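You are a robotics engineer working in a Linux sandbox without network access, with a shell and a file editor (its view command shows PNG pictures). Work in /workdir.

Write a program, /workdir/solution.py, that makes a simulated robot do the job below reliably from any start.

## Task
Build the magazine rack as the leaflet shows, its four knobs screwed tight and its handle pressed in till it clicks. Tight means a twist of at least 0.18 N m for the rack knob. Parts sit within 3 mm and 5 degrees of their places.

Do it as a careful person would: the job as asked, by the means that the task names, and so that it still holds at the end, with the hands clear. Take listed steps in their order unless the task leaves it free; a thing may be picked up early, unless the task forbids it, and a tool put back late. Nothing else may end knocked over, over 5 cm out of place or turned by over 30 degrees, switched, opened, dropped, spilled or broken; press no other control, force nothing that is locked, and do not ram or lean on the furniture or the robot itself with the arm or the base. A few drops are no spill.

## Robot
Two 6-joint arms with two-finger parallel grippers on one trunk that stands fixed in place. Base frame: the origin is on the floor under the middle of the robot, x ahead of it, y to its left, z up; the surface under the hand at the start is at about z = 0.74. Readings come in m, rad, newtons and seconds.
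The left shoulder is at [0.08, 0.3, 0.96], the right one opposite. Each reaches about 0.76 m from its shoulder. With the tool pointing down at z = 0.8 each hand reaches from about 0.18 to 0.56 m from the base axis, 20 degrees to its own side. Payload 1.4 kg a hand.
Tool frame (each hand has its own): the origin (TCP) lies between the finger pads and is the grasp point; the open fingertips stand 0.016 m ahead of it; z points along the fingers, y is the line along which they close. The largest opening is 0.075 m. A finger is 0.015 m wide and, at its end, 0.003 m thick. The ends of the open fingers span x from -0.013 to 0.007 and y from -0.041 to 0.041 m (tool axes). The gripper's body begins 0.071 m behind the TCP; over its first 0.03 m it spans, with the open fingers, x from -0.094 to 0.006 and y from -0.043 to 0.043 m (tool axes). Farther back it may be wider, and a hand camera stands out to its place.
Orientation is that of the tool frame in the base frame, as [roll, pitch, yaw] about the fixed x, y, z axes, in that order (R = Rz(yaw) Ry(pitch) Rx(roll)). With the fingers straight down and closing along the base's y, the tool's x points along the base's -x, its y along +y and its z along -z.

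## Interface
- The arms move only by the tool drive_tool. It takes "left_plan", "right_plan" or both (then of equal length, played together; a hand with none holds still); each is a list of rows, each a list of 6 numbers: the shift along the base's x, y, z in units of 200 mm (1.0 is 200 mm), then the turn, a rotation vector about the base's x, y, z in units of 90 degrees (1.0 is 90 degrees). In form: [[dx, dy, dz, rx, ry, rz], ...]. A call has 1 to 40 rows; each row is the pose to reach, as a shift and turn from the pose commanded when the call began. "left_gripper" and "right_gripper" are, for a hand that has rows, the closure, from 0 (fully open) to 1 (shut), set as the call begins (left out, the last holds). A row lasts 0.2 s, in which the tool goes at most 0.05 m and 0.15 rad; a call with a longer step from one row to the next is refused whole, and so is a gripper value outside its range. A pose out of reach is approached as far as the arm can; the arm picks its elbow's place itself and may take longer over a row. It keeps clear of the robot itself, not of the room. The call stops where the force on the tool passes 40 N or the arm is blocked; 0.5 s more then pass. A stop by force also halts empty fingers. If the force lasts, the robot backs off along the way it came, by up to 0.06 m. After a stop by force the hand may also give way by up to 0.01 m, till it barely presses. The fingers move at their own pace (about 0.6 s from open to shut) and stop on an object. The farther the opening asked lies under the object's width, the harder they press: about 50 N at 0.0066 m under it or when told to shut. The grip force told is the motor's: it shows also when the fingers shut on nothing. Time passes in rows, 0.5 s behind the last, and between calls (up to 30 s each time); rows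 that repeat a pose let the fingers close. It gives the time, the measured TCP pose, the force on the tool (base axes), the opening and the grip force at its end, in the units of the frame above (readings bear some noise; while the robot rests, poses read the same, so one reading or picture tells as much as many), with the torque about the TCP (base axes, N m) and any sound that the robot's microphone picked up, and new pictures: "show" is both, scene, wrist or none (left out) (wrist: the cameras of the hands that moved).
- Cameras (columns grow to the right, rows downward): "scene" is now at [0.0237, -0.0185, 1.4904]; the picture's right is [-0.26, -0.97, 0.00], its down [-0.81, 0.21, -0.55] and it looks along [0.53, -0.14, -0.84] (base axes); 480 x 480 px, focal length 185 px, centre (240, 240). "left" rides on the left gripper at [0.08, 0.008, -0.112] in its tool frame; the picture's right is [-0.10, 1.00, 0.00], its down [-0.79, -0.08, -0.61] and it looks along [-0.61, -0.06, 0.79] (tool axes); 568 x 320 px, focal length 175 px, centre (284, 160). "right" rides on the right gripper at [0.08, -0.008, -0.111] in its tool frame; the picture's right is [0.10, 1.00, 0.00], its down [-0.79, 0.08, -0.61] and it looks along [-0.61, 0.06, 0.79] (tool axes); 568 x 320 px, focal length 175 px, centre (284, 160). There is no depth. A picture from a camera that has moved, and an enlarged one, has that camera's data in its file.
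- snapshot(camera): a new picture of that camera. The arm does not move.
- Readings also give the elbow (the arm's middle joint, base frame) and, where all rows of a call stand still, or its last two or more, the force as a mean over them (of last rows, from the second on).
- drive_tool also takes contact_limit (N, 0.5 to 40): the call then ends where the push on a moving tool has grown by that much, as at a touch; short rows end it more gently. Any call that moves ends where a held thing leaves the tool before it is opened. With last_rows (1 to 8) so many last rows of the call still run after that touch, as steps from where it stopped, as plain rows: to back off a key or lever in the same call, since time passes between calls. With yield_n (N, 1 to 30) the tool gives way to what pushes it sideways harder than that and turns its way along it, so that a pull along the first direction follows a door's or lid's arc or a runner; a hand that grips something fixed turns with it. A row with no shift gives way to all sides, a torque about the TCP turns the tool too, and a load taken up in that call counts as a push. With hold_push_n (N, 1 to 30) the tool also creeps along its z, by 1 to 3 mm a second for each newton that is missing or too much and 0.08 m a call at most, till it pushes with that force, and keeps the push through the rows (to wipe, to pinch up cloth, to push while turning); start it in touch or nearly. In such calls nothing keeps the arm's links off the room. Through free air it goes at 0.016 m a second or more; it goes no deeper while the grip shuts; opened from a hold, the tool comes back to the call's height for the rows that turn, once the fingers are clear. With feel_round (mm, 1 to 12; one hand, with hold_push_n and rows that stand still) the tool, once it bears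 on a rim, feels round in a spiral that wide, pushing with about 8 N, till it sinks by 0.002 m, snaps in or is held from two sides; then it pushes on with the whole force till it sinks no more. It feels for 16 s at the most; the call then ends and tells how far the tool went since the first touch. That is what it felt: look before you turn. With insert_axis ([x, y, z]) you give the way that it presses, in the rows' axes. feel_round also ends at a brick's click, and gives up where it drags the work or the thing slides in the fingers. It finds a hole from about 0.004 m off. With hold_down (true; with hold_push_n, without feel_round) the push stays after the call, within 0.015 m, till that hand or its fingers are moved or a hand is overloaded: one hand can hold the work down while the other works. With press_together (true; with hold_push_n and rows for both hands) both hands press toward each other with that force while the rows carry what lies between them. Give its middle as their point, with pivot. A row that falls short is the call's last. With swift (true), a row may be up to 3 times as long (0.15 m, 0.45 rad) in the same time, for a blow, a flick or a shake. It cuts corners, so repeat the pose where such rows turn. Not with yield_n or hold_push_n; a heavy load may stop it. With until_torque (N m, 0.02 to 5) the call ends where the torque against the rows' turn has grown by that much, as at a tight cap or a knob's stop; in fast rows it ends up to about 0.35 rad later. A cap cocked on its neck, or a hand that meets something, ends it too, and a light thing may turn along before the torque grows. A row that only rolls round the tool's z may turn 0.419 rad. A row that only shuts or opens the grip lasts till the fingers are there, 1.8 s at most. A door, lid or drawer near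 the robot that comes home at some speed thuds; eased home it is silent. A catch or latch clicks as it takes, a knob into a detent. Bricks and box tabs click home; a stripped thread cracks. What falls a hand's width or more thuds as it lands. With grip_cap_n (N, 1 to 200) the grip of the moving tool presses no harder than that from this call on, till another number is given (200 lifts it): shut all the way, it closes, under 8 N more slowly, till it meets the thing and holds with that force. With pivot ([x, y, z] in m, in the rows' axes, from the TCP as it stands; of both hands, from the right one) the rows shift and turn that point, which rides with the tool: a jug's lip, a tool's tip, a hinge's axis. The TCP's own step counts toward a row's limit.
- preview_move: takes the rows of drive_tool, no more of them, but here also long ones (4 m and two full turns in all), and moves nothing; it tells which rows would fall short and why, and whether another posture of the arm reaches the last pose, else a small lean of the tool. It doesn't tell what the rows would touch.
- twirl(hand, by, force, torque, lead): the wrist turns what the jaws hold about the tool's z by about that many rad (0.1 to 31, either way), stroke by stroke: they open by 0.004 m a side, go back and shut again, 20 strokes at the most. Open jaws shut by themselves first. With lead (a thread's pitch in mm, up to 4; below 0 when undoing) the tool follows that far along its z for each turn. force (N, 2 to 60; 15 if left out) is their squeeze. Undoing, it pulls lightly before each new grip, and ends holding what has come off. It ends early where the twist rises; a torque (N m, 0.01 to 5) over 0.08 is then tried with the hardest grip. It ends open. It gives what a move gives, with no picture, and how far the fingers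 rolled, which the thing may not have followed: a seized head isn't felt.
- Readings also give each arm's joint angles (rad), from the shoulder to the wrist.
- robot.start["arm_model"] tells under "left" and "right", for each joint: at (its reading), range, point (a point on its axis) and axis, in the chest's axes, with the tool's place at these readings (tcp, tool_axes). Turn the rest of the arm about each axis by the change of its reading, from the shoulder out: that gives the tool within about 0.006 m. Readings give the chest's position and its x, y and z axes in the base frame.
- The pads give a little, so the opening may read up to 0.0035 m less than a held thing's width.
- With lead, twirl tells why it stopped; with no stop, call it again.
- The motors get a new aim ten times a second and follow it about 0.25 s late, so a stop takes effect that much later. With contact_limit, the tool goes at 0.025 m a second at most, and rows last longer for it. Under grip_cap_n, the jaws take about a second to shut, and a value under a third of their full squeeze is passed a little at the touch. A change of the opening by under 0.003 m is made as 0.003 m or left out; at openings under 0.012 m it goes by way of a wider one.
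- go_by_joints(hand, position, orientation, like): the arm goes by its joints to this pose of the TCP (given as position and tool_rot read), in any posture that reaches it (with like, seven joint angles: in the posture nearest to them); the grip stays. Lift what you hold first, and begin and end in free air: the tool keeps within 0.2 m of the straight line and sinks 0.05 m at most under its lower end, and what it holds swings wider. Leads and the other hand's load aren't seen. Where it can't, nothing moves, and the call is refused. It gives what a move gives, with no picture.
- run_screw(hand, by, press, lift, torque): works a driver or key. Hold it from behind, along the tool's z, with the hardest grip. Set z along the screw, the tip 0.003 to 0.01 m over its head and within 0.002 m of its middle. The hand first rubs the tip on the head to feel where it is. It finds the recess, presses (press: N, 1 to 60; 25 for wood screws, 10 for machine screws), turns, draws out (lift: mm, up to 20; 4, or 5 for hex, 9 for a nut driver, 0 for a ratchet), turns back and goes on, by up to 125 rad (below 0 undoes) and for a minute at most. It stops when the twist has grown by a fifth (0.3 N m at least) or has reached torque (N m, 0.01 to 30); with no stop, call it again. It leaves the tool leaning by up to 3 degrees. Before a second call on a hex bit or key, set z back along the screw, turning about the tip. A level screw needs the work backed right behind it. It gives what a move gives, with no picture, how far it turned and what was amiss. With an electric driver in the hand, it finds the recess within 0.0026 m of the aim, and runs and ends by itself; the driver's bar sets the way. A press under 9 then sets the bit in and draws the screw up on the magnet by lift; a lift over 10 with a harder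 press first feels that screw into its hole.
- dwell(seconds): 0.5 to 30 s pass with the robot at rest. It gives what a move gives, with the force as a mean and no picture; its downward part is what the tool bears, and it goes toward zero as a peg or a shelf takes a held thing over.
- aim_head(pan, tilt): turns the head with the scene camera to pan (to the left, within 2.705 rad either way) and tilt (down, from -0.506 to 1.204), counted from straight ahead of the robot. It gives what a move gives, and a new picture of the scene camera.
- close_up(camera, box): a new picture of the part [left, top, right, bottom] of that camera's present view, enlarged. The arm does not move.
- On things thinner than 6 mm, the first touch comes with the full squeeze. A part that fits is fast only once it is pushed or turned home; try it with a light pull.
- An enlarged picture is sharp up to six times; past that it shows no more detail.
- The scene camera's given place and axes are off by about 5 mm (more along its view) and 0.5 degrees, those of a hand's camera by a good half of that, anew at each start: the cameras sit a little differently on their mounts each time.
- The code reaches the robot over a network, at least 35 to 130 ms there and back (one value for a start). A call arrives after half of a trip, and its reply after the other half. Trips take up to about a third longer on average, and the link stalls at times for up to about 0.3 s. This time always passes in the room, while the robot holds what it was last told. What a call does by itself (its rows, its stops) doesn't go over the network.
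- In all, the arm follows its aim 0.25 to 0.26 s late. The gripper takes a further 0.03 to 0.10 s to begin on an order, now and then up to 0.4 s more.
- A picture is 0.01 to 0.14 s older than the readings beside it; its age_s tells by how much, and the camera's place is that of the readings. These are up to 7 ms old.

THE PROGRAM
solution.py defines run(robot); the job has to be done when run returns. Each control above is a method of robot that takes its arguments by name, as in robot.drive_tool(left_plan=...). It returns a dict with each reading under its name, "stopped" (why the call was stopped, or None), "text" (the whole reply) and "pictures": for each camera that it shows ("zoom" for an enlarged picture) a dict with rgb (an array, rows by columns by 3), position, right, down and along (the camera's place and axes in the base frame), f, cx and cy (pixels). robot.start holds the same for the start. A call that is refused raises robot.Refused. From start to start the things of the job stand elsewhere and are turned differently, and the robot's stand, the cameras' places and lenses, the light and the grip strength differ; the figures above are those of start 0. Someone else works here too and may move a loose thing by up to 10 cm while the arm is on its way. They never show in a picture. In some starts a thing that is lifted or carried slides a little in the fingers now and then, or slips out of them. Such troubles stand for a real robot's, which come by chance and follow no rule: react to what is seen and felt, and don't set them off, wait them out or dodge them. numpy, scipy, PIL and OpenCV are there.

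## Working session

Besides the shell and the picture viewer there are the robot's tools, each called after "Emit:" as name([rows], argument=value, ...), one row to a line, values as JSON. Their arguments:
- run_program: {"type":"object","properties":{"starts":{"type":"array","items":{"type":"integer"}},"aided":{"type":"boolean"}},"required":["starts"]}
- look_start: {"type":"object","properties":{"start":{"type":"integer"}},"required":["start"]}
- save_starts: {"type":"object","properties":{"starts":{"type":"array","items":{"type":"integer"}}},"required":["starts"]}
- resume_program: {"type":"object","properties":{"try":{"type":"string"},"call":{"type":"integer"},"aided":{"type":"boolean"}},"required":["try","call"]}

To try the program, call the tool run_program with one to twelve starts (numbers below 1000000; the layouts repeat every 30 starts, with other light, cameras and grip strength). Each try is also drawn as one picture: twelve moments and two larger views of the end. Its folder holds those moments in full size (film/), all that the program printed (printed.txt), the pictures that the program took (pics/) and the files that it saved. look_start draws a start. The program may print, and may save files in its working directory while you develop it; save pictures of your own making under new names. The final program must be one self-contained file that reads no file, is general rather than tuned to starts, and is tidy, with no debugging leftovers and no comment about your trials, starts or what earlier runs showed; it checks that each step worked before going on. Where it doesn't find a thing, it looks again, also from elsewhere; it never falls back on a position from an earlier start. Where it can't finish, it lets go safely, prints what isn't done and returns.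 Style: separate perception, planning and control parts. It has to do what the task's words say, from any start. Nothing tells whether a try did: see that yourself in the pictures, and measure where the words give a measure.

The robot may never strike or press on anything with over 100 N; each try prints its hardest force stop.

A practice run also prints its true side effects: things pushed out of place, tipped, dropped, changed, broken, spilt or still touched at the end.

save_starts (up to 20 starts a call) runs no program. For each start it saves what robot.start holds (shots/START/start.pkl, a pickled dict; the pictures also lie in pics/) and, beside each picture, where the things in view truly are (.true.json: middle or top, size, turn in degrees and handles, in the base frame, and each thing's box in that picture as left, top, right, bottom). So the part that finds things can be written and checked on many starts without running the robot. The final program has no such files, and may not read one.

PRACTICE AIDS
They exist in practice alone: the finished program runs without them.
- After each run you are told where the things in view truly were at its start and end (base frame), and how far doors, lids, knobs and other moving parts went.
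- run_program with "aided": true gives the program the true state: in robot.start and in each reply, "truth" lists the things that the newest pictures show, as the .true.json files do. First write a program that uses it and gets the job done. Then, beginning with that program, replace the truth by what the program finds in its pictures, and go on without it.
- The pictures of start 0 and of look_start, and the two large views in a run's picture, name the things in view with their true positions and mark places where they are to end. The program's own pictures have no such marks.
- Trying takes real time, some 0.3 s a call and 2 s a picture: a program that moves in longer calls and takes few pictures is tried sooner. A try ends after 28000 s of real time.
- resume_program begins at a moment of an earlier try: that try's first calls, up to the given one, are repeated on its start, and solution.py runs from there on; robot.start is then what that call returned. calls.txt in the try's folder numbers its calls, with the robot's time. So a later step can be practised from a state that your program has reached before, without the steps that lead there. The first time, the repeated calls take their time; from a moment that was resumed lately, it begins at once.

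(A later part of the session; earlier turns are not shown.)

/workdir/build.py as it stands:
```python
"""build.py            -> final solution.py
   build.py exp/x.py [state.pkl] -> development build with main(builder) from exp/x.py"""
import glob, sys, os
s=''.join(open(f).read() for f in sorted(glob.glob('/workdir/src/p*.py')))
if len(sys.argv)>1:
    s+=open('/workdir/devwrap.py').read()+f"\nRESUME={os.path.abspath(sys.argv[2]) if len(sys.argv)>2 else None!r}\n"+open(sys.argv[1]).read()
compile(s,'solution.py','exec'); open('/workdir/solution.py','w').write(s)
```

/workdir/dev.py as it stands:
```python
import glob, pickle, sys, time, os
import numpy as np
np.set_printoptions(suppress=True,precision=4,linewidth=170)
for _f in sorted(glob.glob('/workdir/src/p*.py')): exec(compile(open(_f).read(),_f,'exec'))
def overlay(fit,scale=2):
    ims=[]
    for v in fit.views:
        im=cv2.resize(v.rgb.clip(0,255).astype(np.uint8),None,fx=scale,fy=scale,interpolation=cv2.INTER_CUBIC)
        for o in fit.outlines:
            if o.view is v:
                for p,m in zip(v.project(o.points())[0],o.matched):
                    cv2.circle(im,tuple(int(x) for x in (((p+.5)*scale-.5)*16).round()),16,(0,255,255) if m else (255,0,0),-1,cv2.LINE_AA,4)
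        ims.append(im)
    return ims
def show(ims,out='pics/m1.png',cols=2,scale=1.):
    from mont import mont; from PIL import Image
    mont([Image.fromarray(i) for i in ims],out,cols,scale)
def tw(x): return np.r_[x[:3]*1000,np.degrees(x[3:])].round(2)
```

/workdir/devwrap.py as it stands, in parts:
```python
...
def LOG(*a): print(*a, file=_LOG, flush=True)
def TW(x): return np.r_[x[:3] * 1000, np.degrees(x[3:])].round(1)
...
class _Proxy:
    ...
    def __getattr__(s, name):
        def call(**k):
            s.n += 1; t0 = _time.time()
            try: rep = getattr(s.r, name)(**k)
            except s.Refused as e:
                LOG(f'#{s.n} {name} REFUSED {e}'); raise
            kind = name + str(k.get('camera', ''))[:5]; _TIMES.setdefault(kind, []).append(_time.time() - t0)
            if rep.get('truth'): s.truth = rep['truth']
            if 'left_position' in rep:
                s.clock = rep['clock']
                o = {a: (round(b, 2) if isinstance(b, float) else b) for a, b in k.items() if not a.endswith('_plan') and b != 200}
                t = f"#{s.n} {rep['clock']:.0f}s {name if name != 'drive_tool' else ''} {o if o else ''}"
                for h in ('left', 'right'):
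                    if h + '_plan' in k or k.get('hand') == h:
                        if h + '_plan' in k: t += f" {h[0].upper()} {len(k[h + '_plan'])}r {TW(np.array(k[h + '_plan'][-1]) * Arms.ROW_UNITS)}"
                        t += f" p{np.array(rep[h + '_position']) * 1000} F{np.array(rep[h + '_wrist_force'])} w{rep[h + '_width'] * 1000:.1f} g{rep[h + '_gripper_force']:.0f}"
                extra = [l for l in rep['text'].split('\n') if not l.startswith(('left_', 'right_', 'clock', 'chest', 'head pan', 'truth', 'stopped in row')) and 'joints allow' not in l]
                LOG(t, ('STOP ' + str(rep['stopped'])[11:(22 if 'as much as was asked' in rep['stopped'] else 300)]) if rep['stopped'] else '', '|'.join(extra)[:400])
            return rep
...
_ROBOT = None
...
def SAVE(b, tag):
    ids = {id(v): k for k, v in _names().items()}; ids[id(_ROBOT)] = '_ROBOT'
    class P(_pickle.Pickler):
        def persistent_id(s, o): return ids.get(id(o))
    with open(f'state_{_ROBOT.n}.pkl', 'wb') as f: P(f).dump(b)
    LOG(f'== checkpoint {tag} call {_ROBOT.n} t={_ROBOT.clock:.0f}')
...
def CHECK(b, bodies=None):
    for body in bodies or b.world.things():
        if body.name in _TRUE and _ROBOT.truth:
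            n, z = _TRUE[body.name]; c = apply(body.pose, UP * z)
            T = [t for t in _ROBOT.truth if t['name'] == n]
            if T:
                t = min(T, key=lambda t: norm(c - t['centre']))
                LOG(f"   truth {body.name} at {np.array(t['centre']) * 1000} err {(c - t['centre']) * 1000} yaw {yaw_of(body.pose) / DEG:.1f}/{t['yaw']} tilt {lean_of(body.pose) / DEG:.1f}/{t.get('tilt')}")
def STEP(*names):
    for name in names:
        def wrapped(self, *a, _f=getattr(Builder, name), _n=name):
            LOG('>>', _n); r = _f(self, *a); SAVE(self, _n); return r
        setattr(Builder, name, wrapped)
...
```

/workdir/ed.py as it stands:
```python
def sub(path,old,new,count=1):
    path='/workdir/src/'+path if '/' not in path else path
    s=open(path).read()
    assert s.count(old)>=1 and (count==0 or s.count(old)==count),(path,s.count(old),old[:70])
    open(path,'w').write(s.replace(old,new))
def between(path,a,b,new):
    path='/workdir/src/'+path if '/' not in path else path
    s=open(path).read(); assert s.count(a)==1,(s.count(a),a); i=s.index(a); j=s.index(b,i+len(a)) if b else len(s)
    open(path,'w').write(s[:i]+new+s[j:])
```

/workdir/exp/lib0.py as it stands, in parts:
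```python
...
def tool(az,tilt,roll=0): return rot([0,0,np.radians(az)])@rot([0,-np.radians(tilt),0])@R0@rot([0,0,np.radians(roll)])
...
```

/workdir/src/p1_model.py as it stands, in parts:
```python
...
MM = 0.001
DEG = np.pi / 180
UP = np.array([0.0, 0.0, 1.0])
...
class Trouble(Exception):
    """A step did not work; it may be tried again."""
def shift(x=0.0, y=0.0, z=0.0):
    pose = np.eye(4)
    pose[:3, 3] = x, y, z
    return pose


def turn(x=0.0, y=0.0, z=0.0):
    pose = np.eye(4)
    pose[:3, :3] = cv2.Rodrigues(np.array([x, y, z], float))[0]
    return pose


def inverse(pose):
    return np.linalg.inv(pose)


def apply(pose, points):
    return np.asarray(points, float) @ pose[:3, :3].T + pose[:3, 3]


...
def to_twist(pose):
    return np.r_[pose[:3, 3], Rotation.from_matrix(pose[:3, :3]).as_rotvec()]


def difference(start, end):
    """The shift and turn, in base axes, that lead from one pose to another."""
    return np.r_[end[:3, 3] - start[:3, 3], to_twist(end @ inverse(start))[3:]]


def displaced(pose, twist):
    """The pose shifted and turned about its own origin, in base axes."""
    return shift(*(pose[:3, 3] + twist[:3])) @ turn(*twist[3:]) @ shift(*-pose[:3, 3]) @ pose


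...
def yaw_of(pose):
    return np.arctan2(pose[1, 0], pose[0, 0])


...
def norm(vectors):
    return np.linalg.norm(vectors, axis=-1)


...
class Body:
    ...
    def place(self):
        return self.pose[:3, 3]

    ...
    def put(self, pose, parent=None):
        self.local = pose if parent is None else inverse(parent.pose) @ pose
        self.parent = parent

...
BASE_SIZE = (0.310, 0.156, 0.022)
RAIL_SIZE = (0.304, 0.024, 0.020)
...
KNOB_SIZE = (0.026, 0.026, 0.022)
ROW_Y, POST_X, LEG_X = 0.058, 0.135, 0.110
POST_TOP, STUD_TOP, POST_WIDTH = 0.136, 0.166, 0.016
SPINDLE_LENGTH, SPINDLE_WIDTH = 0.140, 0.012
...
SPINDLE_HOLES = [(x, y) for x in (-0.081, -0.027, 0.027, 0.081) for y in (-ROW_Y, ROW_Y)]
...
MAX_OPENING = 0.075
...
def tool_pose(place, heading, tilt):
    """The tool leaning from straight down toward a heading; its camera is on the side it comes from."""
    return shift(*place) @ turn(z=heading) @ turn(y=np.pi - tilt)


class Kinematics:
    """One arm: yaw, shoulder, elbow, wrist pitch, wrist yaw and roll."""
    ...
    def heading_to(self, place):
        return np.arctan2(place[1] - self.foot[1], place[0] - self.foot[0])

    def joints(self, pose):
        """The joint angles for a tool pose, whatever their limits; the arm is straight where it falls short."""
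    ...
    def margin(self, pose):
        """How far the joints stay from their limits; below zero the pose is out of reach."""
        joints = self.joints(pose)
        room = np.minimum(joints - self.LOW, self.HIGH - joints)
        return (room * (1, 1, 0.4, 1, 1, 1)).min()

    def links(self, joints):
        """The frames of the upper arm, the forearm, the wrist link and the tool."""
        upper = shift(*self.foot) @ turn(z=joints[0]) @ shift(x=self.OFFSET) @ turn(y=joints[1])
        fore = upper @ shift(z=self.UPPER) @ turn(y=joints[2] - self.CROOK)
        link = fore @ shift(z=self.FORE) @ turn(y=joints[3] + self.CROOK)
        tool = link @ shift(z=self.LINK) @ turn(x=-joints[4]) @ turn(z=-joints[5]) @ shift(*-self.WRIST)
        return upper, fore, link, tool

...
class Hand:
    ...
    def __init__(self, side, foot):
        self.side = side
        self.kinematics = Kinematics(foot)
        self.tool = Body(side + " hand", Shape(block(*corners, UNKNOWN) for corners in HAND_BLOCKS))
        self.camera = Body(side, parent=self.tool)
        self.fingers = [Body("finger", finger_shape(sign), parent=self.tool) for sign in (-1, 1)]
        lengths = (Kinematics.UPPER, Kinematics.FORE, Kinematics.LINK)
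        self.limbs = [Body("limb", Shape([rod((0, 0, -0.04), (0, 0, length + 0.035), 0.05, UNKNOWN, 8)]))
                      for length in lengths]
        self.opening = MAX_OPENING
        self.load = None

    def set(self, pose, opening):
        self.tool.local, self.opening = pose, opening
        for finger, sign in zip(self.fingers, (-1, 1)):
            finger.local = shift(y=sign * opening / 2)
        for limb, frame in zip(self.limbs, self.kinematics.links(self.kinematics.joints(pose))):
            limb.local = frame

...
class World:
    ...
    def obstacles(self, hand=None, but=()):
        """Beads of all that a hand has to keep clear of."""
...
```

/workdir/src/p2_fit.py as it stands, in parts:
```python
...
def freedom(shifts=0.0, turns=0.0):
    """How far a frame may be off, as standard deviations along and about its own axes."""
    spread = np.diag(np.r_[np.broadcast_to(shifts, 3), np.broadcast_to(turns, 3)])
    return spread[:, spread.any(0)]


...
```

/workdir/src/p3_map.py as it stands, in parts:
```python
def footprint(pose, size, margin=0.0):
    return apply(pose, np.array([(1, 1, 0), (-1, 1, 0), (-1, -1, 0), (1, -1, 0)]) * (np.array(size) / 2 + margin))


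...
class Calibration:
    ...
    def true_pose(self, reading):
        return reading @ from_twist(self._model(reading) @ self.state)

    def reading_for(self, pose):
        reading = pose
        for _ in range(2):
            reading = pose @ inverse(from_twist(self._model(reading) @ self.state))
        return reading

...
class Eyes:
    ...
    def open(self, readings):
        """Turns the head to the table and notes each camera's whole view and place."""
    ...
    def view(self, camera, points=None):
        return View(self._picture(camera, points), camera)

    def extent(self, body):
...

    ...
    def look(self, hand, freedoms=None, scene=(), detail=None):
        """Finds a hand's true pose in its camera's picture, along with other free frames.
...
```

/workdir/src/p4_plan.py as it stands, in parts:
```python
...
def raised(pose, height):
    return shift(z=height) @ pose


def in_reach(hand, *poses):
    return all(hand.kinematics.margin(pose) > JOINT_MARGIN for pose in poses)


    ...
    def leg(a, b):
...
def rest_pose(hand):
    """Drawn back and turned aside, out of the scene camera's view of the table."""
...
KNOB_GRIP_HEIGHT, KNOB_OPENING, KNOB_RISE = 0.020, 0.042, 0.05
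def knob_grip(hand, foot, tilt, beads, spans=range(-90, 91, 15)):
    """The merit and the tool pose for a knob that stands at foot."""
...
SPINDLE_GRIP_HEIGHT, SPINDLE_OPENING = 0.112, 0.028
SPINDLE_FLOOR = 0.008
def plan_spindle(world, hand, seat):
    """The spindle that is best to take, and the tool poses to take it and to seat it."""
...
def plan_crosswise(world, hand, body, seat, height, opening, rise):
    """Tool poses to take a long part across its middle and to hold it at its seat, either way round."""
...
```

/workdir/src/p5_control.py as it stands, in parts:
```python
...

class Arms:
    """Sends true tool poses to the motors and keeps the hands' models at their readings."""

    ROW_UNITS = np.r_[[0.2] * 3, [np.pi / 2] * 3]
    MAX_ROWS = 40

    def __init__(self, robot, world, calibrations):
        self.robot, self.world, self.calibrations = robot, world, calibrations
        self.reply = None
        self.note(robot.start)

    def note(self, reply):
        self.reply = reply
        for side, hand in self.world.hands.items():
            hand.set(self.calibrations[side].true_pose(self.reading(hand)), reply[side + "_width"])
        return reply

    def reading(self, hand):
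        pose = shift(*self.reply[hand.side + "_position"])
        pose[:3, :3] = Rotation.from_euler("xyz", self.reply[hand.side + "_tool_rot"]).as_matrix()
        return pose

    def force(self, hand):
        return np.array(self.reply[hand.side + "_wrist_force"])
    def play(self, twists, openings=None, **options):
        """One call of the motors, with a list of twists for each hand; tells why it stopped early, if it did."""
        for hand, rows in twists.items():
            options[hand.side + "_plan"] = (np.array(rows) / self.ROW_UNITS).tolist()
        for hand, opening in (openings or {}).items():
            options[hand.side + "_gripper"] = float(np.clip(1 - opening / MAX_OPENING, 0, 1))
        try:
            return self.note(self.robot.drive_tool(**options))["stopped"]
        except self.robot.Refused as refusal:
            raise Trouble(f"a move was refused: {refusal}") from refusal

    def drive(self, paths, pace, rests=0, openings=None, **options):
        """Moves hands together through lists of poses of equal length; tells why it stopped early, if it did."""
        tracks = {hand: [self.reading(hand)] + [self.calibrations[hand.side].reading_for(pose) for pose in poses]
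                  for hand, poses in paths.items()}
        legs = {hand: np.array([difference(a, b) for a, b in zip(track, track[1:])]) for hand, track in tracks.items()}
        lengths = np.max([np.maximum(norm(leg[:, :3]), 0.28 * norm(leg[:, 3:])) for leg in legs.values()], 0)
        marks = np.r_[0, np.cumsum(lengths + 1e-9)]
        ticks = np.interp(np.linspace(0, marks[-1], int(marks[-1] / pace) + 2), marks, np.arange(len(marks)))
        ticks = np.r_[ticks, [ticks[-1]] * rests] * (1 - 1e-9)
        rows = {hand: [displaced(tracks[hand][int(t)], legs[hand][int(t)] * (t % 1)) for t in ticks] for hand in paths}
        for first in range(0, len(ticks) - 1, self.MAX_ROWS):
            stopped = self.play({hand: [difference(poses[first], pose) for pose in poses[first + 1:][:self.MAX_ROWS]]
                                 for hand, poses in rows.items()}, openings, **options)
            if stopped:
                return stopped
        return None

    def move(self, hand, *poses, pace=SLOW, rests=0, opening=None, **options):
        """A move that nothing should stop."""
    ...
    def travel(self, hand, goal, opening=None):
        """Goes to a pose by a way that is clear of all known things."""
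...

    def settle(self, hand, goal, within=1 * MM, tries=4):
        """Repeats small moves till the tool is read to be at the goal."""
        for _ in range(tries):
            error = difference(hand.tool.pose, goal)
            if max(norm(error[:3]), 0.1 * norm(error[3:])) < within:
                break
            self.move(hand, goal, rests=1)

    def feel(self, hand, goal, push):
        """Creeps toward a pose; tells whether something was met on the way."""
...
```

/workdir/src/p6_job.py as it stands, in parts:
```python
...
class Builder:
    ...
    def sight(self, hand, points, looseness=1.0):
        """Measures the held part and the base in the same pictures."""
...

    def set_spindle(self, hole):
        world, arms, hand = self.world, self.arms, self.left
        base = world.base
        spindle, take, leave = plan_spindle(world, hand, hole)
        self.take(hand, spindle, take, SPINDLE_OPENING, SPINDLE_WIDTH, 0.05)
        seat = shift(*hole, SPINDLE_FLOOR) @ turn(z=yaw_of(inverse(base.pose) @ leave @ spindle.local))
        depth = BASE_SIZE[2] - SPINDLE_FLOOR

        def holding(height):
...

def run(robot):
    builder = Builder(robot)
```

```bash
cd /workdir && cat > exp/cum.py <<'EOF'
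import re,sys,numpy as np
np.set_printoptions(suppress=True,precision=1,linewidth=170)
f,h,a,b=sys.argv[1],sys.argv[2],int(sys.argv[3]),int(sys.argv[4])
R=[];c=np.zeros(3)
for l in open(f):
    m=re.match(r'#(\d+) .* '+h+r' (\d+)r \[(.*?)\] p\[(.*?)\] F\[(.*?)\]',l)
    if m and a<=int(m[1])<=b:
        d,p,F=(np.array(m[k].split(),float) for k in (3,4,5));c=c+d[:3];R.append((int(m[1]),d,p-c,F))
mean=np.median([r[2] for r in R],0)
for n,d,e,F in R: print(n,d[:3],'resid',e-mean,'F',F)
EOF
./py exp/cum.py runs/007_start17/log.txt L 119 156; echo;  ./py exp/cum.py runs/007_start17/log.txt L 200 226
```

```text
119 [0. 0. 0.] resid [0.2 0.  1.1] F [0.4 2.7 1.8]
120 [ 293.8 -238.7 -134.3] resid [-0.8 -0.1  4.3] F [-0.4  0.   1.5]
123 [ 3.7  1.1 -4.8] resid [-2.1  0.   3.5] F [-1.5 -0.3  1.2]
124 [  1.1  -0.1 -44.3] resid [-0.6  0.4  0.9] F [-1.3 -0.9  1.7]
127 [-2.2 -0.2 -1.7] resid [-1.  -0.5 -0.9] F [2.  0.1 1.2]
128 [0.4 0.9 1.8] resid [-1.6 -1.  -2.3] F [ 4.3 -0.4  0.2]
129 [0.6 0.5 1.4] resid [-1.6 -1.  -2.7] F [ 1.2 -0.3 -1.2]
130 [0. 0. 0.] resid [-1.4 -0.6 -2.5] F [ 2.7 -0.7  0.5]
131 [ 0.1 -0.  50. ] resid [ 0.2 -0.9 -3.4] F [-0.9  0.1 -2.7]
132 [ -64.9 -339.3  -19.3] resid [0.3 3.4 1.7] F [-5.9  4.2 -1.1]
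136 [  7.9  -8.  -11.9] resid [-0.3  3.2  0.9] F [-5.3  5.2 -0.6]
137 [0.6 0.2 0.8] resid [1.1 0.6 0.9] F [-7.4  5.8 -1.4]
138 [-1.4  2.6 -0. ] resid [ 1.2  1.4 -1.9] F [ 5.3 -6.2  0. ]
142 [0.4 0.7 3.8] resid [ 0.1  1.6 -2.1] F [ 5.5 -5.4  0.4]
143 [ 1.1 -0.2  0.2] resid [ 1.4 -0.   0.7] F [-3.5  2.9 -1.3]
144 [-1.3  1.6 -2.8] resid [ 0.1  0.4 -0.7] F [ 2.8 -2.5  0.4]
148 [ 0.4 -0.8  1.3] resid [-0.9  0.4 -1.5] F [ 0.1  0.2 -1. ]
149 [1.  0.  0.8] resid [-0.   0.2 -1. ] F [-4.4  3.5 -2.5]
150 [-0.9  0.2 -0.5] resid [-1.7  0.5 -2.3] F [ 0.8 -0.2 -1.5]
154 [ 1.  -1.1  1.3] resid [ 0.4 -1.   1.7] F [-5.2  3.3  0.4]
155 [-2.1  1.5 -4. ] resid [ 1.  -0.8  2. ] F [-4.3  4.5 -0.3]
156 [-0.6 -0.2 -0.3] resid [ 1.1 -0.8  1.6] F [0.1 0.9 0.4]

200 [0. 0. 0.] resid [-0.4 -1.7  2. ] F [1.3 0.2 1.8]
201 [-0.  0. 50.] resid [-0.9 -0.8 -2.2] F [-2.6 -0.7 -2.5]
202 [ -75.5 -274.8  -15.7] resid [-1.5 -1.8  3.5] F [-2.8  2.5 -0.4]
206 [ -0.8  -1.9 -13.6] resid [-0.9  0.   1.7] F [-0.3  0.1  2.1]
207 [-0.6 -1.8  1.8] resid [0.4 0.5 1.3] F [-6.2  4.  -1. ]
208 [-1.3 -0.5  0.4] resid [0.5 1.1 0. ] F [ 1.7 -1.   0.7]
212 [-0.3 -1.4  1.2] resid [ 0.   1.2 -1.4] F [-1.5  1.7 -1. ]
213 [ 0.5 -0.1  1.4] resid [ 0.6  0.3 -0.1] F [ 0.7 -0.8  0.5]
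214 [-0.6  0.9 -1.3] resid [-0.3  0.5 -0.5] F [ 4.8 -2.9  1.1]
218 [ 0.9 -0.5  0.8] resid [ 0.8  0.5 -0.4] F [-4.8  3.  -1.6]
219 [-1.1 -0.  -0.1] resid [ 0.1  1.1 -2.3] F [ 4.8 -4.2  0.1]
220 [ 0.7 -0.6  1.9] resid [ 1.  -0.3 -0.7] F [-2.8  1.6 -0.7]
224 [-0.7  1.8 -1.8] resid [ 0.1 -1.4  0.8] F [-3.8  3.9 -1.6]
225 [ 0.9  1.1 -1.5] resid [-0.3 -1.2  1.6] F [ 0.7 -0.8  0.4]
226 [ 0.4 -0.2 -0.8] resid [-0.2 -1.   1.2] F [-5.1  3.  -1.5]
```

```bash
cd /workdir && cat > exp/m3.py <<'EOF'
def main(b):
    arms,h=b.arms,b.right; K=h.kinematics; rng=np.random.default_rng(0)
    for pose in (tool_pose((.43,0,.97),90*DEG,20*DEG),tool_pose((.42,-.135,.96),25*DEG,0)):
        arms.travel(h,pose)
        for mode in ('plain',.012,.022,'slow'):
            E=[]
            for k in range(6):
                goal=displaced(pose,np.r_[rng.normal(size=3)*1.5*MM,rng.normal(size=3)*.3*DEG])
                q=K.joints(goal); s=np.where(K.joints(raised(goal,.01))-q<-1e-3,-1,1)
                if mode=='plain': arms.move(h,goal,rests=1)
                else:
                    A=.018 if mode=='slow' else mode
                    back=K.links(q+s*A)[3]
                    r0=arms.reading(h);cal=b.eyes.calibrations['right']
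                    a,g=(difference(r0,cal.reading_for(p)) for p in (back,goal))
                    arms.play({h:[a,a,(a+g)/2,g] if mode!='slow' else [a,a,.5*a+.5*g,.2*a+.8*g,g,g]})
                E.append(TW(difference(goal,h.tool.pose)))
            LOG('RES',mode,s,'first',E[0],'rms',np.sqrt((np.array(E[1:])**2).mean(0)).round(2).tolist(), TW(difference(goal,back)) if mode!='plain' else '')
EOF
./py build.py exp/m3.py runs/007_start17/state_117.pkl
```

```text
(no output)
```

Emit:
resume_program(try="007_start17", call=117)

```text
start 17: the program ran to its end; ended at 251 s after 50 calls; force stops 0; side effects: none; picture: runs/008_start17/film.png
truly, at the start (base frame, m): magazine rack base middle [0.535, -0.026, 0.823], turned -85.0 degrees; spindle middle [0.491, 0.424, 0.817], turned -113.0 degrees; spindle middle [0.472, 0.38, 0.817], turned -113.0 degrees; spindle middle [0.454, 0.336, 0.817], turned -113.0 degrees; spindle middle [0.435, 0.291, 0.817], turned -113.0 degrees; spindle middle [0.546, 0.4, 0.817], turned -113.0 degrees; spindle middle [0.528, 0.356, 0.817], turned -113.0 degrees; spindle middle [0.509, 0.312, 0.817], turned -113.0 degrees; spindle middle [0.49, 0.268, 0.817], turned -113.0 degrees; rack rail middle [0.504, -0.231, 0.75], turned 3.0 degrees; rack rail middle [0.495, -0.277, 0.75], turned 0.0 degrees; rack knob middle [0.539, 0.204, 0.751], turned 171.0 degrees; rack knob middle [0.343, 0.107, 0.751], turned -15.0 degrees; rack knob middle [0.413, 0.184, 0.751], turned 21.0 degrees; rack knob middle [0.38, -0.099, 0.751], turned -46.0 degrees; rack handle middle [0.443, -0.381, 0.861], turned -8.0 degrees
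truly, at the end (base frame, m): magazine rack base middle [0.374, 0.007, 0.823], turned -89.0 degrees; spindle middle [0.491, 0.424, 0.817], turned -113.0 degrees; spindle middle [0.472, 0.38, 0.817], turned -113.0 degrees; spindle middle [0.454, 0.336, 0.817], turned -113.0 degrees; spindle middle [0.435, 0.291, 0.817], turned -113.0 degrees; spindle middle [0.546, 0.4, 0.817], turned -113.0 degrees; spindle middle [0.528, 0.356, 0.817], turned -113.0 degrees; spindle middle [0.509, 0.312, 0.817], turned -113.0 degrees; spindle middle [0.49, 0.268, 0.817], turned -113.0 degrees; rack rail middle [0.504, -0.231, 0.75], turned 3.0 degrees; rack rail middle [0.495, -0.277, 0.75], turned 0.0 degrees; rack knob middle [0.539, 0.204, 0.751], turned 171.0 degrees; rack knob middle [0.357, -0.535, 0.751], turned 161.0 degrees; rack knob middle [0.351, 0.216, 0.751], turned 7.0 degrees; rack knob middle [0.355, -0.463, 0.751], turned -105.0 degrees; rack handle middle [0.443, -0.381, 0.861], turned -8.0 degrees
```

```bash
cd /workdir; grep -E "RES|real|Err" runs/008_start17/log.txt
```

```text
RES plain [ 1  1 -1  1  1  1] first [ 0.5  0.4  1.  -0.1  0.  -0. ] rms [0.56, 1.06, 2.26, 0.33, 0.17, 0.13] 
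RES 0.012 [ 1  1 -1  1  1  1] first [-0.2  1.4  1.2  0.3  0.1  0.3] rms [0.91, 0.5, 1.39, 0.27, 0.26, 0.06] [-5.   5.5 -2.5  0.1  0.7  1.5]
RES 0.022 [ 1  1 -1  1  1  1] first [ 0.2  0.3  0.1 -0.1 -0.1  0. ] rms [1.34, 0.48, 0.95, 0.12, 0.18, 0.12] [-9.1 10.2 -4.4  0.2  1.3  2.7]
RES slow [ 1  1 -1  1  1  1] first [ 0.9 -0.8  0.1 -0.2  0.4 -0.2] rms [0.61, 1.4, 1.23, 0.2, 0.2, 0.11] [-7.5  8.3 -3.5  0.2  1.1  2.2]
RES plain [ 1  1 -1  1  1  1] first [ 0.7  0.7  1.7 -0.2  0.1 -0.3] rms [1.16, 0.24, 1.93, 0.31, 0.37, 0.24] 
RES 0.012 [ 1  1 -1  1  1  1] first [-1.5  0.4  0.3  0.7  0.1  0.7] rms [0.87, 0.81, 0.98, 0.18, 0.35, 0.21] [-3.1  5.5 -1.5  0.3  0.9  1.4]
RES 0.022 [ 1  1 -1  1  1  1] first [-0.   1.2 -0.5 -0.1  0.2  0. ] rms [3.28, 3.24, 1.86, 0.39, 0.34, 0.92] [-5.8  9.9 -2.8  0.6  1.7  2.5]
RES slow [ 1  1 -1  1  1  1] first [-0.8  1.7 -2.3  0.7  0.5  0.5] rms [2.59, 1.33, 1.55, 0.2, 0.18, 0.19] [-4.6  8.2 -2.2  0.5  1.4  2.1]
real time {'drive_tool': (50, 68)} cpu 2 sim 251.0
```

```bash
cd /workdir && ./py exp/cum.py runs/008_start17/log.txt R 143 170; grep -E "^#(15[5-9]|160) " runs/008_start17/log.txt | cut -c1-120
```

```text
143 [  -7.3 -137.7   -9.1] resid [ 5.  -0.7  5.4] F [5.9 3.8 1.5]
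144 [ 0.5  0.2 -0.4] resid [5.6 0.  7.2] F [-1.  -1.1  0. ]
145 [-1.6 -0.1 -0.1] resid [ 4.7 -0.3  6.2] F [-0.5 -0.5 -0.6]
146 [1.8 0.  0.5] resid [ 3.  -0.2  5.7] F [-0.4 -0.3 -1.3]
147 [ 0.4 -0.3  5. ] resid [ 3.4 -0.1  1.7] F [-2.  -1.2 -1.5]
148 [2.9 1.7 2.9] resid [ 1.8 -0.5  0.7] F [1.9 1.2 0.3]
149 [ 0.1 -1.2 -3. ] resid [ 1.2 -0.8  0. ] F [5.1 3.6 2.1]
150 [-0.6 -1.   3.9] resid [-0.4 -0.4  0.3] F [-4.5 -1.1 -2.2]
151 [ 1.1  3.1 -0.7] resid [0.1 0.2 0.4] F [4.  2.8 1.1]
152 [ 1.9 -2.6 -1. ] resid [ 0.6 -0.2  0.8] F [5.5 3.4 0.9]
153 [-2.9  1.2 -1. ] resid [-0.4 -0.4  0.1] F [4.8 2.9 1. ]
154 [ 3.  -1.3  2. ] resid [0.8 0.  1.1] F [-8.2 -4.  -3.9]
155 [-2.2  3.7 -2.4] resid [ 0.  -1.5 -0.6] F [ 2.6  1.  -0.8]
156 [ 0.5 -2.6  1.5] resid [ 0.  -0.4 -1. ] F [10.2  4.4  1.5]
157 [-0.9  0.6  1. ] resid [ 0.1 -0.3 -0.1] F [1.7 1.6 0.3]
158 [ 0.2 -2.6 -1.2] resid [-3.1  4.6  0.1] F [ 0.3 -0.9  0. ]
159 [ 2.  -5.2 -2. ] resid [-4.1  5.9 -1.5] F [ 0.2  0.6 -1.6]
160 [4.8 0.  5.8] resid [-8.6  9.4 -4.3] F [-6.8 -3.1 -2.6]
161 [2.  0.7 1. ] resid [-13.4  12.9  -6.7] F [ 2.4 -0.4  1.3]
162 [ 7.  -8.5  4. ] resid [-14.2  14.6  -8.9] F [4.  3.4 1. ]
163 [-2.1  3.  -0. ] resid [-14.   14.4 -10. ] F [ 1.1  2.  -2.1]
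164 [ 1.  -2.1  1.2] resid [-14.4  16.   -8.3] F [5.4 2.1 2. ]
165 [ 4.6 -1.1 -1.9] resid [-19.8  18.2  -7.2] F [5.6 2.1 1.6]
166 [ 1.3 -4.8 -1.9] resid [-17.8  18.5  -9.5] F [5.2 2.7 1.1]
167 [-2.4 -0.1 -0.2] resid [-18.3  19.1  -8.7] F [-1.8 -0.2 -1.5]
#155 235s   R 4r [-2.2  3.7 -2.4  0.4  0.7  0. ] p[ 415.  -130.2  957.7] F[ 2.6  1.  -0.8] w39.5 g0  
#156 236s   R 4r [ 0.5 -2.6  1.5  0.7 -0.3 -0.8] p[ 415.5 -131.7  958.8] F[10.2  4.4  1.5] w39.5 g0  
#157 238s   R 4r [-0.9  0.6  1.  -0.4  0.1  0.6] p[ 414.7 -131.   960.7] F[1.7 1.6 0.3] w39.5 g0  
#158 238s   R 4r [ 0.2 -2.6 -1.2 -1.   0.2  0.4] p[ 411.7 -128.7  959.7] F[ 0.3 -0.9  0. ] w39.5 g0  right hand out of r
#159 240s   R 4r [ 2.  -5.2 -2.  -0.6 -1.3 -1.3] p[ 412.7 -132.6  956.1] F[ 0.2  0.6 -1.6] w39.5 g0  
#160 241s   R 4r [ 4.8  0.   5.8  0.1  1.  -0.2] p[ 413.  -129.1  959.1] F[-6.8 -3.1 -2.6] w39.5 g0  right hand out of r
```

```bash
cd /workdir && grep "out of r" runs/008_start17/log.txt | cut -c1-5,95-500 | head -3; ./py exp/cum.py runs/008_start17/log.txt R 118 144; ./py - <<'EOF'
from dev import *
K=Kinematics([.06,-.3,.96]);p=tool_pose((.42,-.135,.96),25*DEG,0);print(K.joints(p),K.margin(p))
EOF
```

```text
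#147 .5 g0  right hand out of reach, approached as far as the arm can: row 1 (row 1: joint 4 at its end (1 is at the shoulder); short by 0.005 m and 0.0 rad)
#148 ght hand out of reach, approached as far as the arm can: row 1 (row 1: joint 4 at its end (1 is at the shoulder); short by 0.003 m and 0.0 rad)
#158 .5 g0  right hand out of reach, approached as far as the arm can: row 1 (row 1: joint 4 at its end (1 is at the shoulder); short by 0.004 m and 0.035 rad)
118 [219.8 495.2 -68.4] resid [-0.7 -0.2 -0.6] F [1.7 0.4 1.2]
119 [ 2.2 -0.7  3.5] resid [-0.2  0.2  0.4] F [-3.8 -2.  -0.3]
120 [ 1.3  1.2 -3. ] resid [-0.6  1.4  1.1] F [-5.2 -3.6 -2.2]
121 [-5.  -3.1 -1.6] resid [-0.3  0.5 -1.5] F [6.4 4.3 1.4]
122 [3.8 2.9 4.4] resid [-0.6 -0.8 -1.2] F [4.2 3.6 2. ]
123 [ 1.  -0.1 -1.2] resid [0.5 0.2 1.9] F [-6.1 -2.9 -3.3]
124 [-4.  -1.5 -2.3] resid [ 0.5 -0.5 -0.7] F [2.7 1.7 0.8]
125 [0.5 0.9 4. ] resid [0.3 0.9 0.5] F [-4.8 -3.9 -2.6]
126 [ 3.2  0.  -1.8] resid [ 0.1  0.1 -1.1] F [-3.1 -1.8 -2.5]
127 [1.  1.6 1.7] resid [-1.   0.3  0.8] F [8.2 5.6 3.4]
128 [-3.6 -1.7 -2. ] resid [-0.4 -0.1  0. ] F [-4.1 -3.  -2.6]
129 [ 0.7 -1.9  2.9] resid [0.5 0.5 1.2] F [-3.8 -2.2 -2.2]
130 [ 2.1  3.1 -2.8] resid [-0.8  0.4  0.4] F [6.5 5.4 2.1]
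131 [ 0.4 -2.7  2.5] resid [-0.6  0.6  0.5] F [7.4 6.1 3.2]
132 [-1.6  3.6 -2.6] resid [ 0.1  0.  -0.3] F [6.3 5.2 2.4]
133 [-2.7 -1.4  1.4] resid [ 0.6 -0.5  0.6] F [-5.9 -3.6 -3.1]
134 [ 1.   1.9 -2.3] resid [-0.8  0.  -0.7] F [4.7 3.6 1.8]
135 [ 2.1 -3.7 -0.1] resid [ 0.7 -0.2 -1.1] F [-4.2 -3.  -3.1]
136 [-2.  -0.6  3.7] resid [-1.3 -0.7  0. ] F [5.1 3.6 1.4]
137 [-1.1  2.7 -3.3] resid [-0.4 -1.5  0.1] F [6.9 4.7 2.4]
138 [ 3.5 -0.8  3. ] resid [0.5 0.4 1.5] F [-2.8 -1.5 -1.7]
139 [-0.8  0.4 -3.5] resid [ 0.  -0.3 -0.2] F [3.2 2.3 0.8]
140 [-2.8 -0.2  0.7] resid [ 0.1  1.1 -0.9] F [3.7 4.5 2.5]
141 [2.6 0.3 1.6] resid [-0.1 -0.7  0.5] F [-0.4  0.6 -0.3]
142 [-3.9  1.5 -0.9] resid [ 0.8 -0.3  0.4] F [-2.7 -1.3 -1.4]
143 [  -7.3 -137.7   -9.1] resid [ 0.8 -1.  -2.1] F [5.9 3.8 1.5]
144 [ 0.5  0.2 -0.4] resid [ 1.4 -0.3 -0.3] F [-1.  -1.1  0. ]
[0.4304 0.6929 0.9679 1.4808 0.     0.0059] 0.05521891998498507
```

```bash
cd /workdir && ./py - <<'EOF'
from ed import *
sub('p1_model.py','''        self.opening = MAX_OPENING
        self.load = None
''','''        self.opening = MAX_OPENING
        self.load = None
        self.misreading = np.eye(4)

    def margin(self, pose):
        return self.kinematics.margin(pose @ self.misreading)
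''')
sub('p4_plan.py','hand.kinematics.margin(','hand.margin(',0)
sub('p5_control.py','''        self.reply = None
        self.note(robot.start)
''','''        self.reply = None
        self.aims = {}
        self.note(robot.start)
''')
between('p5_control.py','''    def note(self, reply):''','''    def reading(''','''    def note(self, reply):
        """Takes over the readings of a reply; an aim that a hand is far from no longer holds."""
        self.reply = reply
        for side, hand in self.world.hands.items():
            reading = self.reading(hand)
            hand.set(self.calibrations[side].true_pose(reading), reply[side + "_width"])
            hand.misreading = inverse(hand.tool.pose) @ reading
            if hand not in self.aims or span(difference(self.aims[hand], reading)) > 6 * MM:
                self.aims[hand] = reading
        return reply

''')
between('p5_control.py','''        try:
            return self.note(''','''    def drive(''','''        try:
            self.reply = self.robot.drive_tool(**options)
        except self.robot.Refused as refusal:
            raise Trouble(f"a move was refused: {refusal}") from refusal
        for hand, rows in twists.items():
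            aim = displaced(self.aims[hand], rows[-1])
            trust = 1.0 if self.reply["stopped"] or "hold_push_n" in options else 0.3
            self.aims[hand] = displaced(aim, trust * difference(aim, self.reading(hand)))
        return self.note(self.reply)["stopped"]

''')
sub('p5_control.py','tracks = {hand: [self.reading(hand)] +','tracks = {hand: [self.aims[hand]] +')
sub('p5_control.py','np.max([np.maximum(norm(leg[:, :3]), 0.28 * norm(leg[:, 3:])) for leg in legs.values()], 0)','np.max([span(leg) for leg in legs.values()], 0)')
sub('p5_control.py','''class Arms:''','''def span(twists):
    """The length of a move, a turn counting as the way of a point 0.28 m from its axis."""
    return np.maximum(norm(twists[..., :3]), 0.28 * norm(twists[..., 3:]))


class Arms:''')
sub('p5_control.py','within=1 * MM, tries=4','within=1 * MM, tries=2')
between('p6_job.py','''    def set_spindle(self, hole):''','''def run(''','''    def lower_in(self, hand, seat, depth, marks, points):
        """Lines the held part up over its seat on the base and lowers it."""
        arms, base, load = self.arms, self.world.base, hand.load

        def holding(height):
            return raised(base.pose @ seat, height) @ inverse(load.local)

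        def offsets():
            return apply(load.pose, marks) - apply(base.pose @ seat, marks)

        arms.travel(hand, holding(depth + 0.014))
        self.sight(hand, points)
        for attempt in range(5):
            for k in range(3):
                arms.move(hand, holding(depth + 4 * MM), rests=1)
                self.sight(hand, points)
                LOG('   offsets', (offsets() * 1000 - UP * depth * 1000).ravel()); CHECK(self, [load, base])
                if norm(offsets()[:, :2]).max() < 2 * MM:
                    break
            arms.feel(hand, holding(-4 * MM), 9)
            LOG('   after', (offsets() * 1000).ravel())
            if offsets()[:, 2].max() < 4 * MM:
                return
            self.sight(hand, points)
            LOG('   seen', (offsets() * 1000).ravel()); CHECK(self, [load, base])
            if offsets()[:, 2].max() < depth - 5 * MM:
                arms.feel(hand, holding(-4 * MM), 15)
                LOG('   after', (offsets() * 1000).ravel())
                if offsets()[:, 2].max() < 4 * MM:
                    return
        raise Trouble("no")

    def let_go(self, hand, seat, opening, rise):
        load, base = hand.load, self.world.base
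        load.put(base.pose @ seat, base)
        hand.load = None
        self.arms.open(hand, opening)
        self.arms.move(hand, raised(hand.tool.pose, rise))
        self.eyes.look(hand, {load: freedom((0.3 * MM, 0.3 * MM, 3 * MM), (DEG, DEG, 0))}, [self.eyes.extent(load)])
        CHECK(self, [load, base])

    def set_spindle(self, hole):
        world, hand, base = self.world, self.left, self.world.base
        spindle, take, leave = plan_spindle(world, hand, hole)
        self.take(hand, spindle, take, SPINDLE_OPENING, SPINDLE_WIDTH, 0.05)
        seat = shift(*hole, SPINDLE_FLOOR) @ turn(z=yaw_of(inverse(base.pose) @ leave @ spindle.local))
        points = np.vstack([footprint(base.pose @ seat, (0.08, 0.08, 0)), apply(base.pose @ seat, UP * 0.14)])
        self.lower_in(hand, seat, BASE_SIZE[2] - SPINDLE_FLOOR, [(0, 0, 0)], points)
        self.let_go(hand, seat, SPINDLE_OPENING, 0.05)

    def set_rail(self, rail, y):
        world, hand, base = self.world, self.right, self.world.base
        take, seat = plan_crosswise(world, hand, rail, base.pose @ shift(0, y, POST_TOP), 0.019, 0.04, 0.05)
        seat = inverse(base.pose) @ seat
        self.take(hand, rail, take, 0.04, RAIL_SIZE[1], 0.05)
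        points = np.vstack([footprint(base.pose @ seat, RAIL_SIZE) + UP * z for z in (-0.11, 0.06)])
        self.lower_in(hand, seat, STUD_TOP - POST_TOP, [(x, 0, 0) for x in (-POST_X, POST_X)], points)
        self.let_go(hand, seat, 0.04, 0.04)


''')
EOF
cat > exp/m4.py <<'EOF'
STEP('set_rail','set_spindle')
def main(b):
    b.arms.aims={}; b.arms.note(b.arms.reply)
    for hole in sorted(SPINDLE_HOLES,key=lambda p:(p[1],p[0]))[3:]: b.set_spindle(hole)
    b.arms.travel(b.left,rest_pose(b.left)); SAVE(b,'spindles')
    for r,y in zip(sorted(b.world.rails,key=lambda r:-r.place[1]),(-ROW_Y,ROW_Y)): b.set_rail(r,y)
EOF
./py build.py exp/m4.py runs/007_start17/state_234.pkl
```

```text
(no output)
```

Emit:
resume_program(try="007_start17", call=234, aided=true)

```text
start 17: the program ran to its end; ended at 475 s after 196 calls; force stops 0; side effects: none; picture: runs/009_start17/film.png
truly, at the start (base frame, m): magazine rack base middle [0.535, -0.026, 0.823], turned -85.0 degrees; spindle middle [0.491, 0.424, 0.817], turned -113.0 degrees; spindle middle [0.472, 0.38, 0.817], turned -113.0 degrees; spindle middle [0.454, 0.336, 0.817], turned -113.0 degrees; spindle middle [0.435, 0.291, 0.817], turned -113.0 degrees; spindle middle [0.546, 0.4, 0.817], turned -113.0 degrees; spindle middle [0.528, 0.356, 0.817], turned -113.0 degrees; spindle middle [0.509, 0.312, 0.817], turned -113.0 degrees; spindle middle [0.49, 0.268, 0.817], turned -113.0 degrees; rack rail middle [0.504, -0.231, 0.75], turned 3.0 degrees; rack rail middle [0.495, -0.277, 0.75], turned 0.0 degrees; rack knob middle [0.539, 0.204, 0.751], turned 171.0 degrees; rack knob middle [0.343, 0.107, 0.751], turned -15.0 degrees; rack knob middle [0.413, 0.184, 0.751],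 turned 21.0 degrees; rack knob middle [0.38, -0.099, 0.751], turned -46.0 degrees; rack handle middle [0.443, -0.381, 0.861], turned -8.0 degrees
truly, at the end (base frame, m): magazine rack base middle [0.374, 0.007, 0.823], turned -89.0 degrees; spindle middle [0.315, 0.032, 0.818], turned -114.0 degrees; spindle middle [0.316, -0.021, 0.818], turned -99.0 degrees; spindle middle [0.43, 0.088, 0.818], turned -177.0 degrees; spindle middle [0.432, -0.019, 0.818], turned -167.0 degrees; spindle middle [0.314, 0.087, 0.818], turned 166.0 degrees; spindle middle [0.317, -0.075, 0.818], turned 171.0 degrees; spindle middle [0.431, 0.034, 0.818], turned -105.0 degrees; spindle middle [0.433, -0.073, 0.818], turned -167.0 degrees; rack rail middle [0.432, 0.007, 0.887], turned 91.0 degrees; rack rail middle [0.316, 0.005, 0.887], turned 91.0 degrees; rack knob middle [0.539, 0.204, 0.751], turned 171.0 degrees; rack knob middle [0.357, -0.535, 0.751], turned 161.0 degrees; rack knob middle [0.351, 0.216, 0.751], turned 7.0 degrees; rack handle middle [0.443, -0.381, 0.861], turned -8.0 degrees; spindle holder middle [0.491, 0.346, 0.756], turned -113.0 degrees
```

```bash
cd /workdir; awk '/>> set_rail/{n++} n==1 || /offsets|after|seen|real time|checkp|Error|Trouble/' runs/009_start17/log.txt | cut -c1-220
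```

```text
   offsets [0.7 0.7 5.5]
   after [-0.8 -0.7 -2. ]
== checkpoint set_spindle call 258 t=303
   offsets [1.5 1.  4.1]
   after [ 0.  -0.1 -1.9]
== checkpoint set_spindle call 282 t=329
   offsets [1.4 0.3 5.9]
   after [ 0.   0.7 -1.3]
== checkpoint set_spindle call 305 t=355
   offsets [1.2 2.2 3.6]
   offsets [1.1 2.  3.7]
   offsets [0.2 1.  3.9]
   after [-0.9  0.1 -1.3]
== checkpoint set_spindle call 337 t=384
   offsets [-0.9  2.1  4.2]
   offsets [-1.2  2.4  3.7]
   offsets [-0.1  1.7  3.6]
   after [ 0.  -0.  -1.7]
== checkpoint set_spindle call 368 t=413
== checkpoint spindles call 369 t=419
>> set_rail
#370 424s   R 19r [ 298.7  259.1 -231.1    0.1    0.2   57.6] p[ 504.9 -233.6  806.6] F[-0.6  0.5  2.1] w39.5 g0  
   fits/372 0.2s [(293, 343), (148, 173)] right hand[-0.6  0.4 -0.5  0.2 -0.1  0.2](0, 0) rail[ 0.3 -0.1  0.   0.   0.  -0. ](126, 132)
#373 426s   R 5r [  0.2  -0.7 -45.7   0.1  -0.1   0.3] p[ 504.6 -233.8  763.1] F[ 0.3 -0.1  1. ] w39.5 g0  
   fits/375 0.2s [(259, 295), (147, 170)] right hand[-0.5 -0.5  0.2  0.2 -0.1 -0.1](0, 0) rail[ 0.  -0.5  0.   0.   0.  -0.2](100, 111)
#376 428s   R 2r [-0.3  0.1 -5.3  0.1  0.1 -0.2] p[ 504.1 -233.6  757.3] F[-1.4 -0.3  1.7] w39.5 g0  
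#377 429s  {'right_gripper': 1.0} R 3r [0. 0. 0. 0. 0. 0.] p[ 504.6 -233.3  757. ] F[-1.   0.6  2.1] w23.5 g51  
#378 430s   R 5r [ 0.1  0.1 50.1 -0.1 -0.   0.1] p[ 502.1 -233.3  802.4] F[ 0.9  0.5 -3.6] w23.5 g51  
#379 436s   R 20r [-70.7 237.2 132.5   2.7  -1.   88.2] p[431.2   4.3 936.7] F[1.2 1.2 1.3] w23.5 g51  
   fits/382 0.4s [(464, 499), (205, 254), (191, 214)] right hand[-0.3 -0.9  1.6  0.5  0.4 -0.1](133, 152) base[0.  0.1 0.  0.  0.  0.1](620, 690) rail[ 0.4  0.3 -1.4  0.1 -0.3 -0. ](133, 152)
#383 437s   R 2r [ 0.5 -1.2 -6.7 -0.   0.1  0. ] p[431.7   2.8 930.8] F[3.8 1.9 0.7] w23.5 g51  
   fits/386 0.6s [(458, 485), (207, 255), (197, 215)] right hand[-1.   0.6  0.6  0.   0.1 -0.2](133, 148) base[-0.  0.  0.  0.  0. -0.](623, 682) rail[ 0.1 -0.1 -0.4  0.  -0.1  0.1](133, 148)
   offsets [-1.8  0.9  3.8 -2.4  0.9  3.1]
   truth rail at [430.   9. 921.] err [ 4.8 -7.8 -1.5] yaw 90.8/91.0 tilt 0.3/0
   truth base at [374.   7. 823.] err [ 4.9 -7.4  0. ] yaw 90.6/-89.0 tilt 0.0/0
#387 439s   R 2r [ 1.  -1.1  0.3  0.  -0.1 -0.2] p[433.8   2.4 931.9] F[-2.8 -1.7 -1.1] w23.5 g51  
   fits/390 0.5s [(466, 495), (205, 258), (194, 215)] right hand[-0.2  0.1  0.   0.1  0.1 -0.1](133, 150) base[ 0. -0.  0.  0.  0.  0.](619, 689) rail[-0.1  0.1 -0.2  0.  -0.2  0. ](133, 150)
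   offsets [ 0.2  0.6  4.5 -0.2  0.6  5.1]
   truth rail at [432.   8. 922.] err [ 4.9 -7.1 -1.2] yaw 90.7/91.0 tilt 0.1/1
   truth base at [374.   7. 823.] err [ 4.9 -7.4  0. ] yaw 90.6/-89.0 tilt 0.0/0
#391 442s  {'contact_limit': 9} R 10r [  0.2   0.1 -38.3  -0.1   0.1  -0.1] p[434.4   1.5 906.8] F[ 0.9  0.3 -2.7] w23.5 g51 STOP row 8 (righ 
   after [ 1.  -0.5  9.7 -0.1 -0.5  9.5]
   fits/394 0.5s [(411, 436), (180, 237), (184, 201)] right hand[ 0.1 -0.5  1.   0.2  0.2 -0.1](106, 120) base[-0. -0.  0.  0.  0.  0.](568, 633) rail[-0.1 -0.  -0.2 -0.  -0.1  0. ](106, 120)
   seen [ 1.1 -0.9  9.   0.1 -0.9  8.9]
   truth rail at [432.   7. 896.] err [ 5.5 -7.7 -1. ] yaw 90.9/91.0 tilt 0.1/0
   truth base at [374.   7. 823.] err [ 4.9 -7.4  0. ] yaw 90.6/-89.0 tilt 0.0/0
#395 444s  {'contact_limit': 15} R 4r [ -0.9   0.9 -12.9  -0.   -0.1  -0.2] p[433.6   1.6 897.1] F[7.1 5.4 3. ] w23.5 g51  
   after [ 0.2 -0.7 -1.2  0.2 -0.7 -0.4]
#396 445s  {'right_gripper': 0.47} R 1r [0. 0. 0. 0. 0. 0.] p[433.3   2.  897. ] F[-0.3  0.7 -0.4] w39.5 g0  
#397 446s   R 4r [-0.3 -0.2 41.5  0.1 -0.   0. ] p[433.5   4.  939.3] F[-2.5 -2.4 -2.5] w39.5 g0  
   fits/399 0.3s [(378, 401), (201, 221)] right hand[ 0.9 -1.4 -0.4  0.3  0.   0.2](0, 0) rail[-0.2 -0.2 -0.4  0.3 -0.3  0. ](98, 101)
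   truth rail at [432.   7. 887.] err [ 5.2 -7.  -1.4] yaw 90.6/91.0 tilt 0.5/0
   truth base at [374.   7. 823.] err [ 4.9 -7.4  0. ] yaw 90.6/-89.0 tilt 0.0/0
== checkpoint set_rail call 399 t=446
   offsets [-0.5 -2.6  4.3  0.9 -2.6  1.7]
   offsets [ 0.1 -2.2  3.9  0.  -2.3  1.9]
   offsets [-0.3 -0.5  2.9 -0.6 -0.5  4.1]
   after [-0.8 -0.3 -0.6 -0.4 -0.3  0.6]
== checkpoint set_rail call 430 t=475
real time {'drive_tool': (88, 234), 'close_upscene': (43, 42), 'snapshotleft': (29, 22), 'close_upleft': (14, 10), 'snapshotright': (14, 11), 'close_upright': (8, 8)} cpu 35 sim 474.7
```

```bash
cd /workdir && sed -i 's/POST_TOP, STUD_TOP, POST_WIDTH = 0.136,/POST_TOP, STUD_TOP, POST_WIDTH = 0.1365,/' src/p1_model.py && sed -i "s/ w{rep\[h + '_width'\] \* 1000:.1f}/ T{np.array(rep[h + '_wrist_torque']).tolist()} w{rep[h + '_width'] * 1000:.1f}/" devwrap.py && cat > exp/m5.py <<'EOF'
def main(b):
    W,arms,h=b.world,b.arms,b.right; base=W.base
    knob=min(W.knobs,key=lambda k:abs(k.place[1]+.46))
    b.take(h,knob,knob_grip(h,knob.place,0,W.obstacles(h,[knob]))[1],KNOB_OPENING,KNOB_SIZE[0],.05)
    seat=shift(-POST_X,ROW_Y,POST_TOP+.02); place=apply(base.pose@seat,UP*.02)
    leave=tool_pose(place,h.kinematics.heading_to(place),0)
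    seat=seat@turn(z=yaw_of(inverse(base.pose)@leave@knob.local))
    points=np.vstack([footprint(base.pose@seat,(.08,.08,0))+UP*z for z in (-.03,.05)])
    load=knob
    holding=lambda z: raised(base.pose@seat,z)@inverse(load.local)
    off=lambda: TW(difference(base.pose@seat,load.pose))
    arms.travel(h,holding(.025)); b.sight(h,points); LOG(off(),TW(to_twist(knob.local))); CHECK(b,[knob,base])
    for k in range(3):
        arms.move(h,holding(.014),rests=1); b.sight(h,points); LOG(off(),TW(to_twist(knob.local))); CHECK(b,[knob])
        if norm(off()[:2])<1.2: break
    arms.feel(h,holding(-.004),8); b.sight(h,points); LOG(off()); CHECK(b,[knob]); SAVE(b,'on stud')
    for by in (3,6,31):
        r=arms.note(_ROBOT.twirl(hand='right',by=by,force=20,torque=.3,lead=1.)); LOG(r['right_joint angles'])
        b.eyes.view(b.eyes.scene,points); CHECK(b,[knob,base]); LOG(TW(difference(holding(0),h.tool.pose)))
        LOG([t for t in _ROBOT.truth if t['name']=='rack knob' and t['centre'][2]>.8])
    SAVE(b,'twirled')
EOF
./py build.py exp/m5.py runs/009_start17/state_430.pkl
```

```text
(no output)
```

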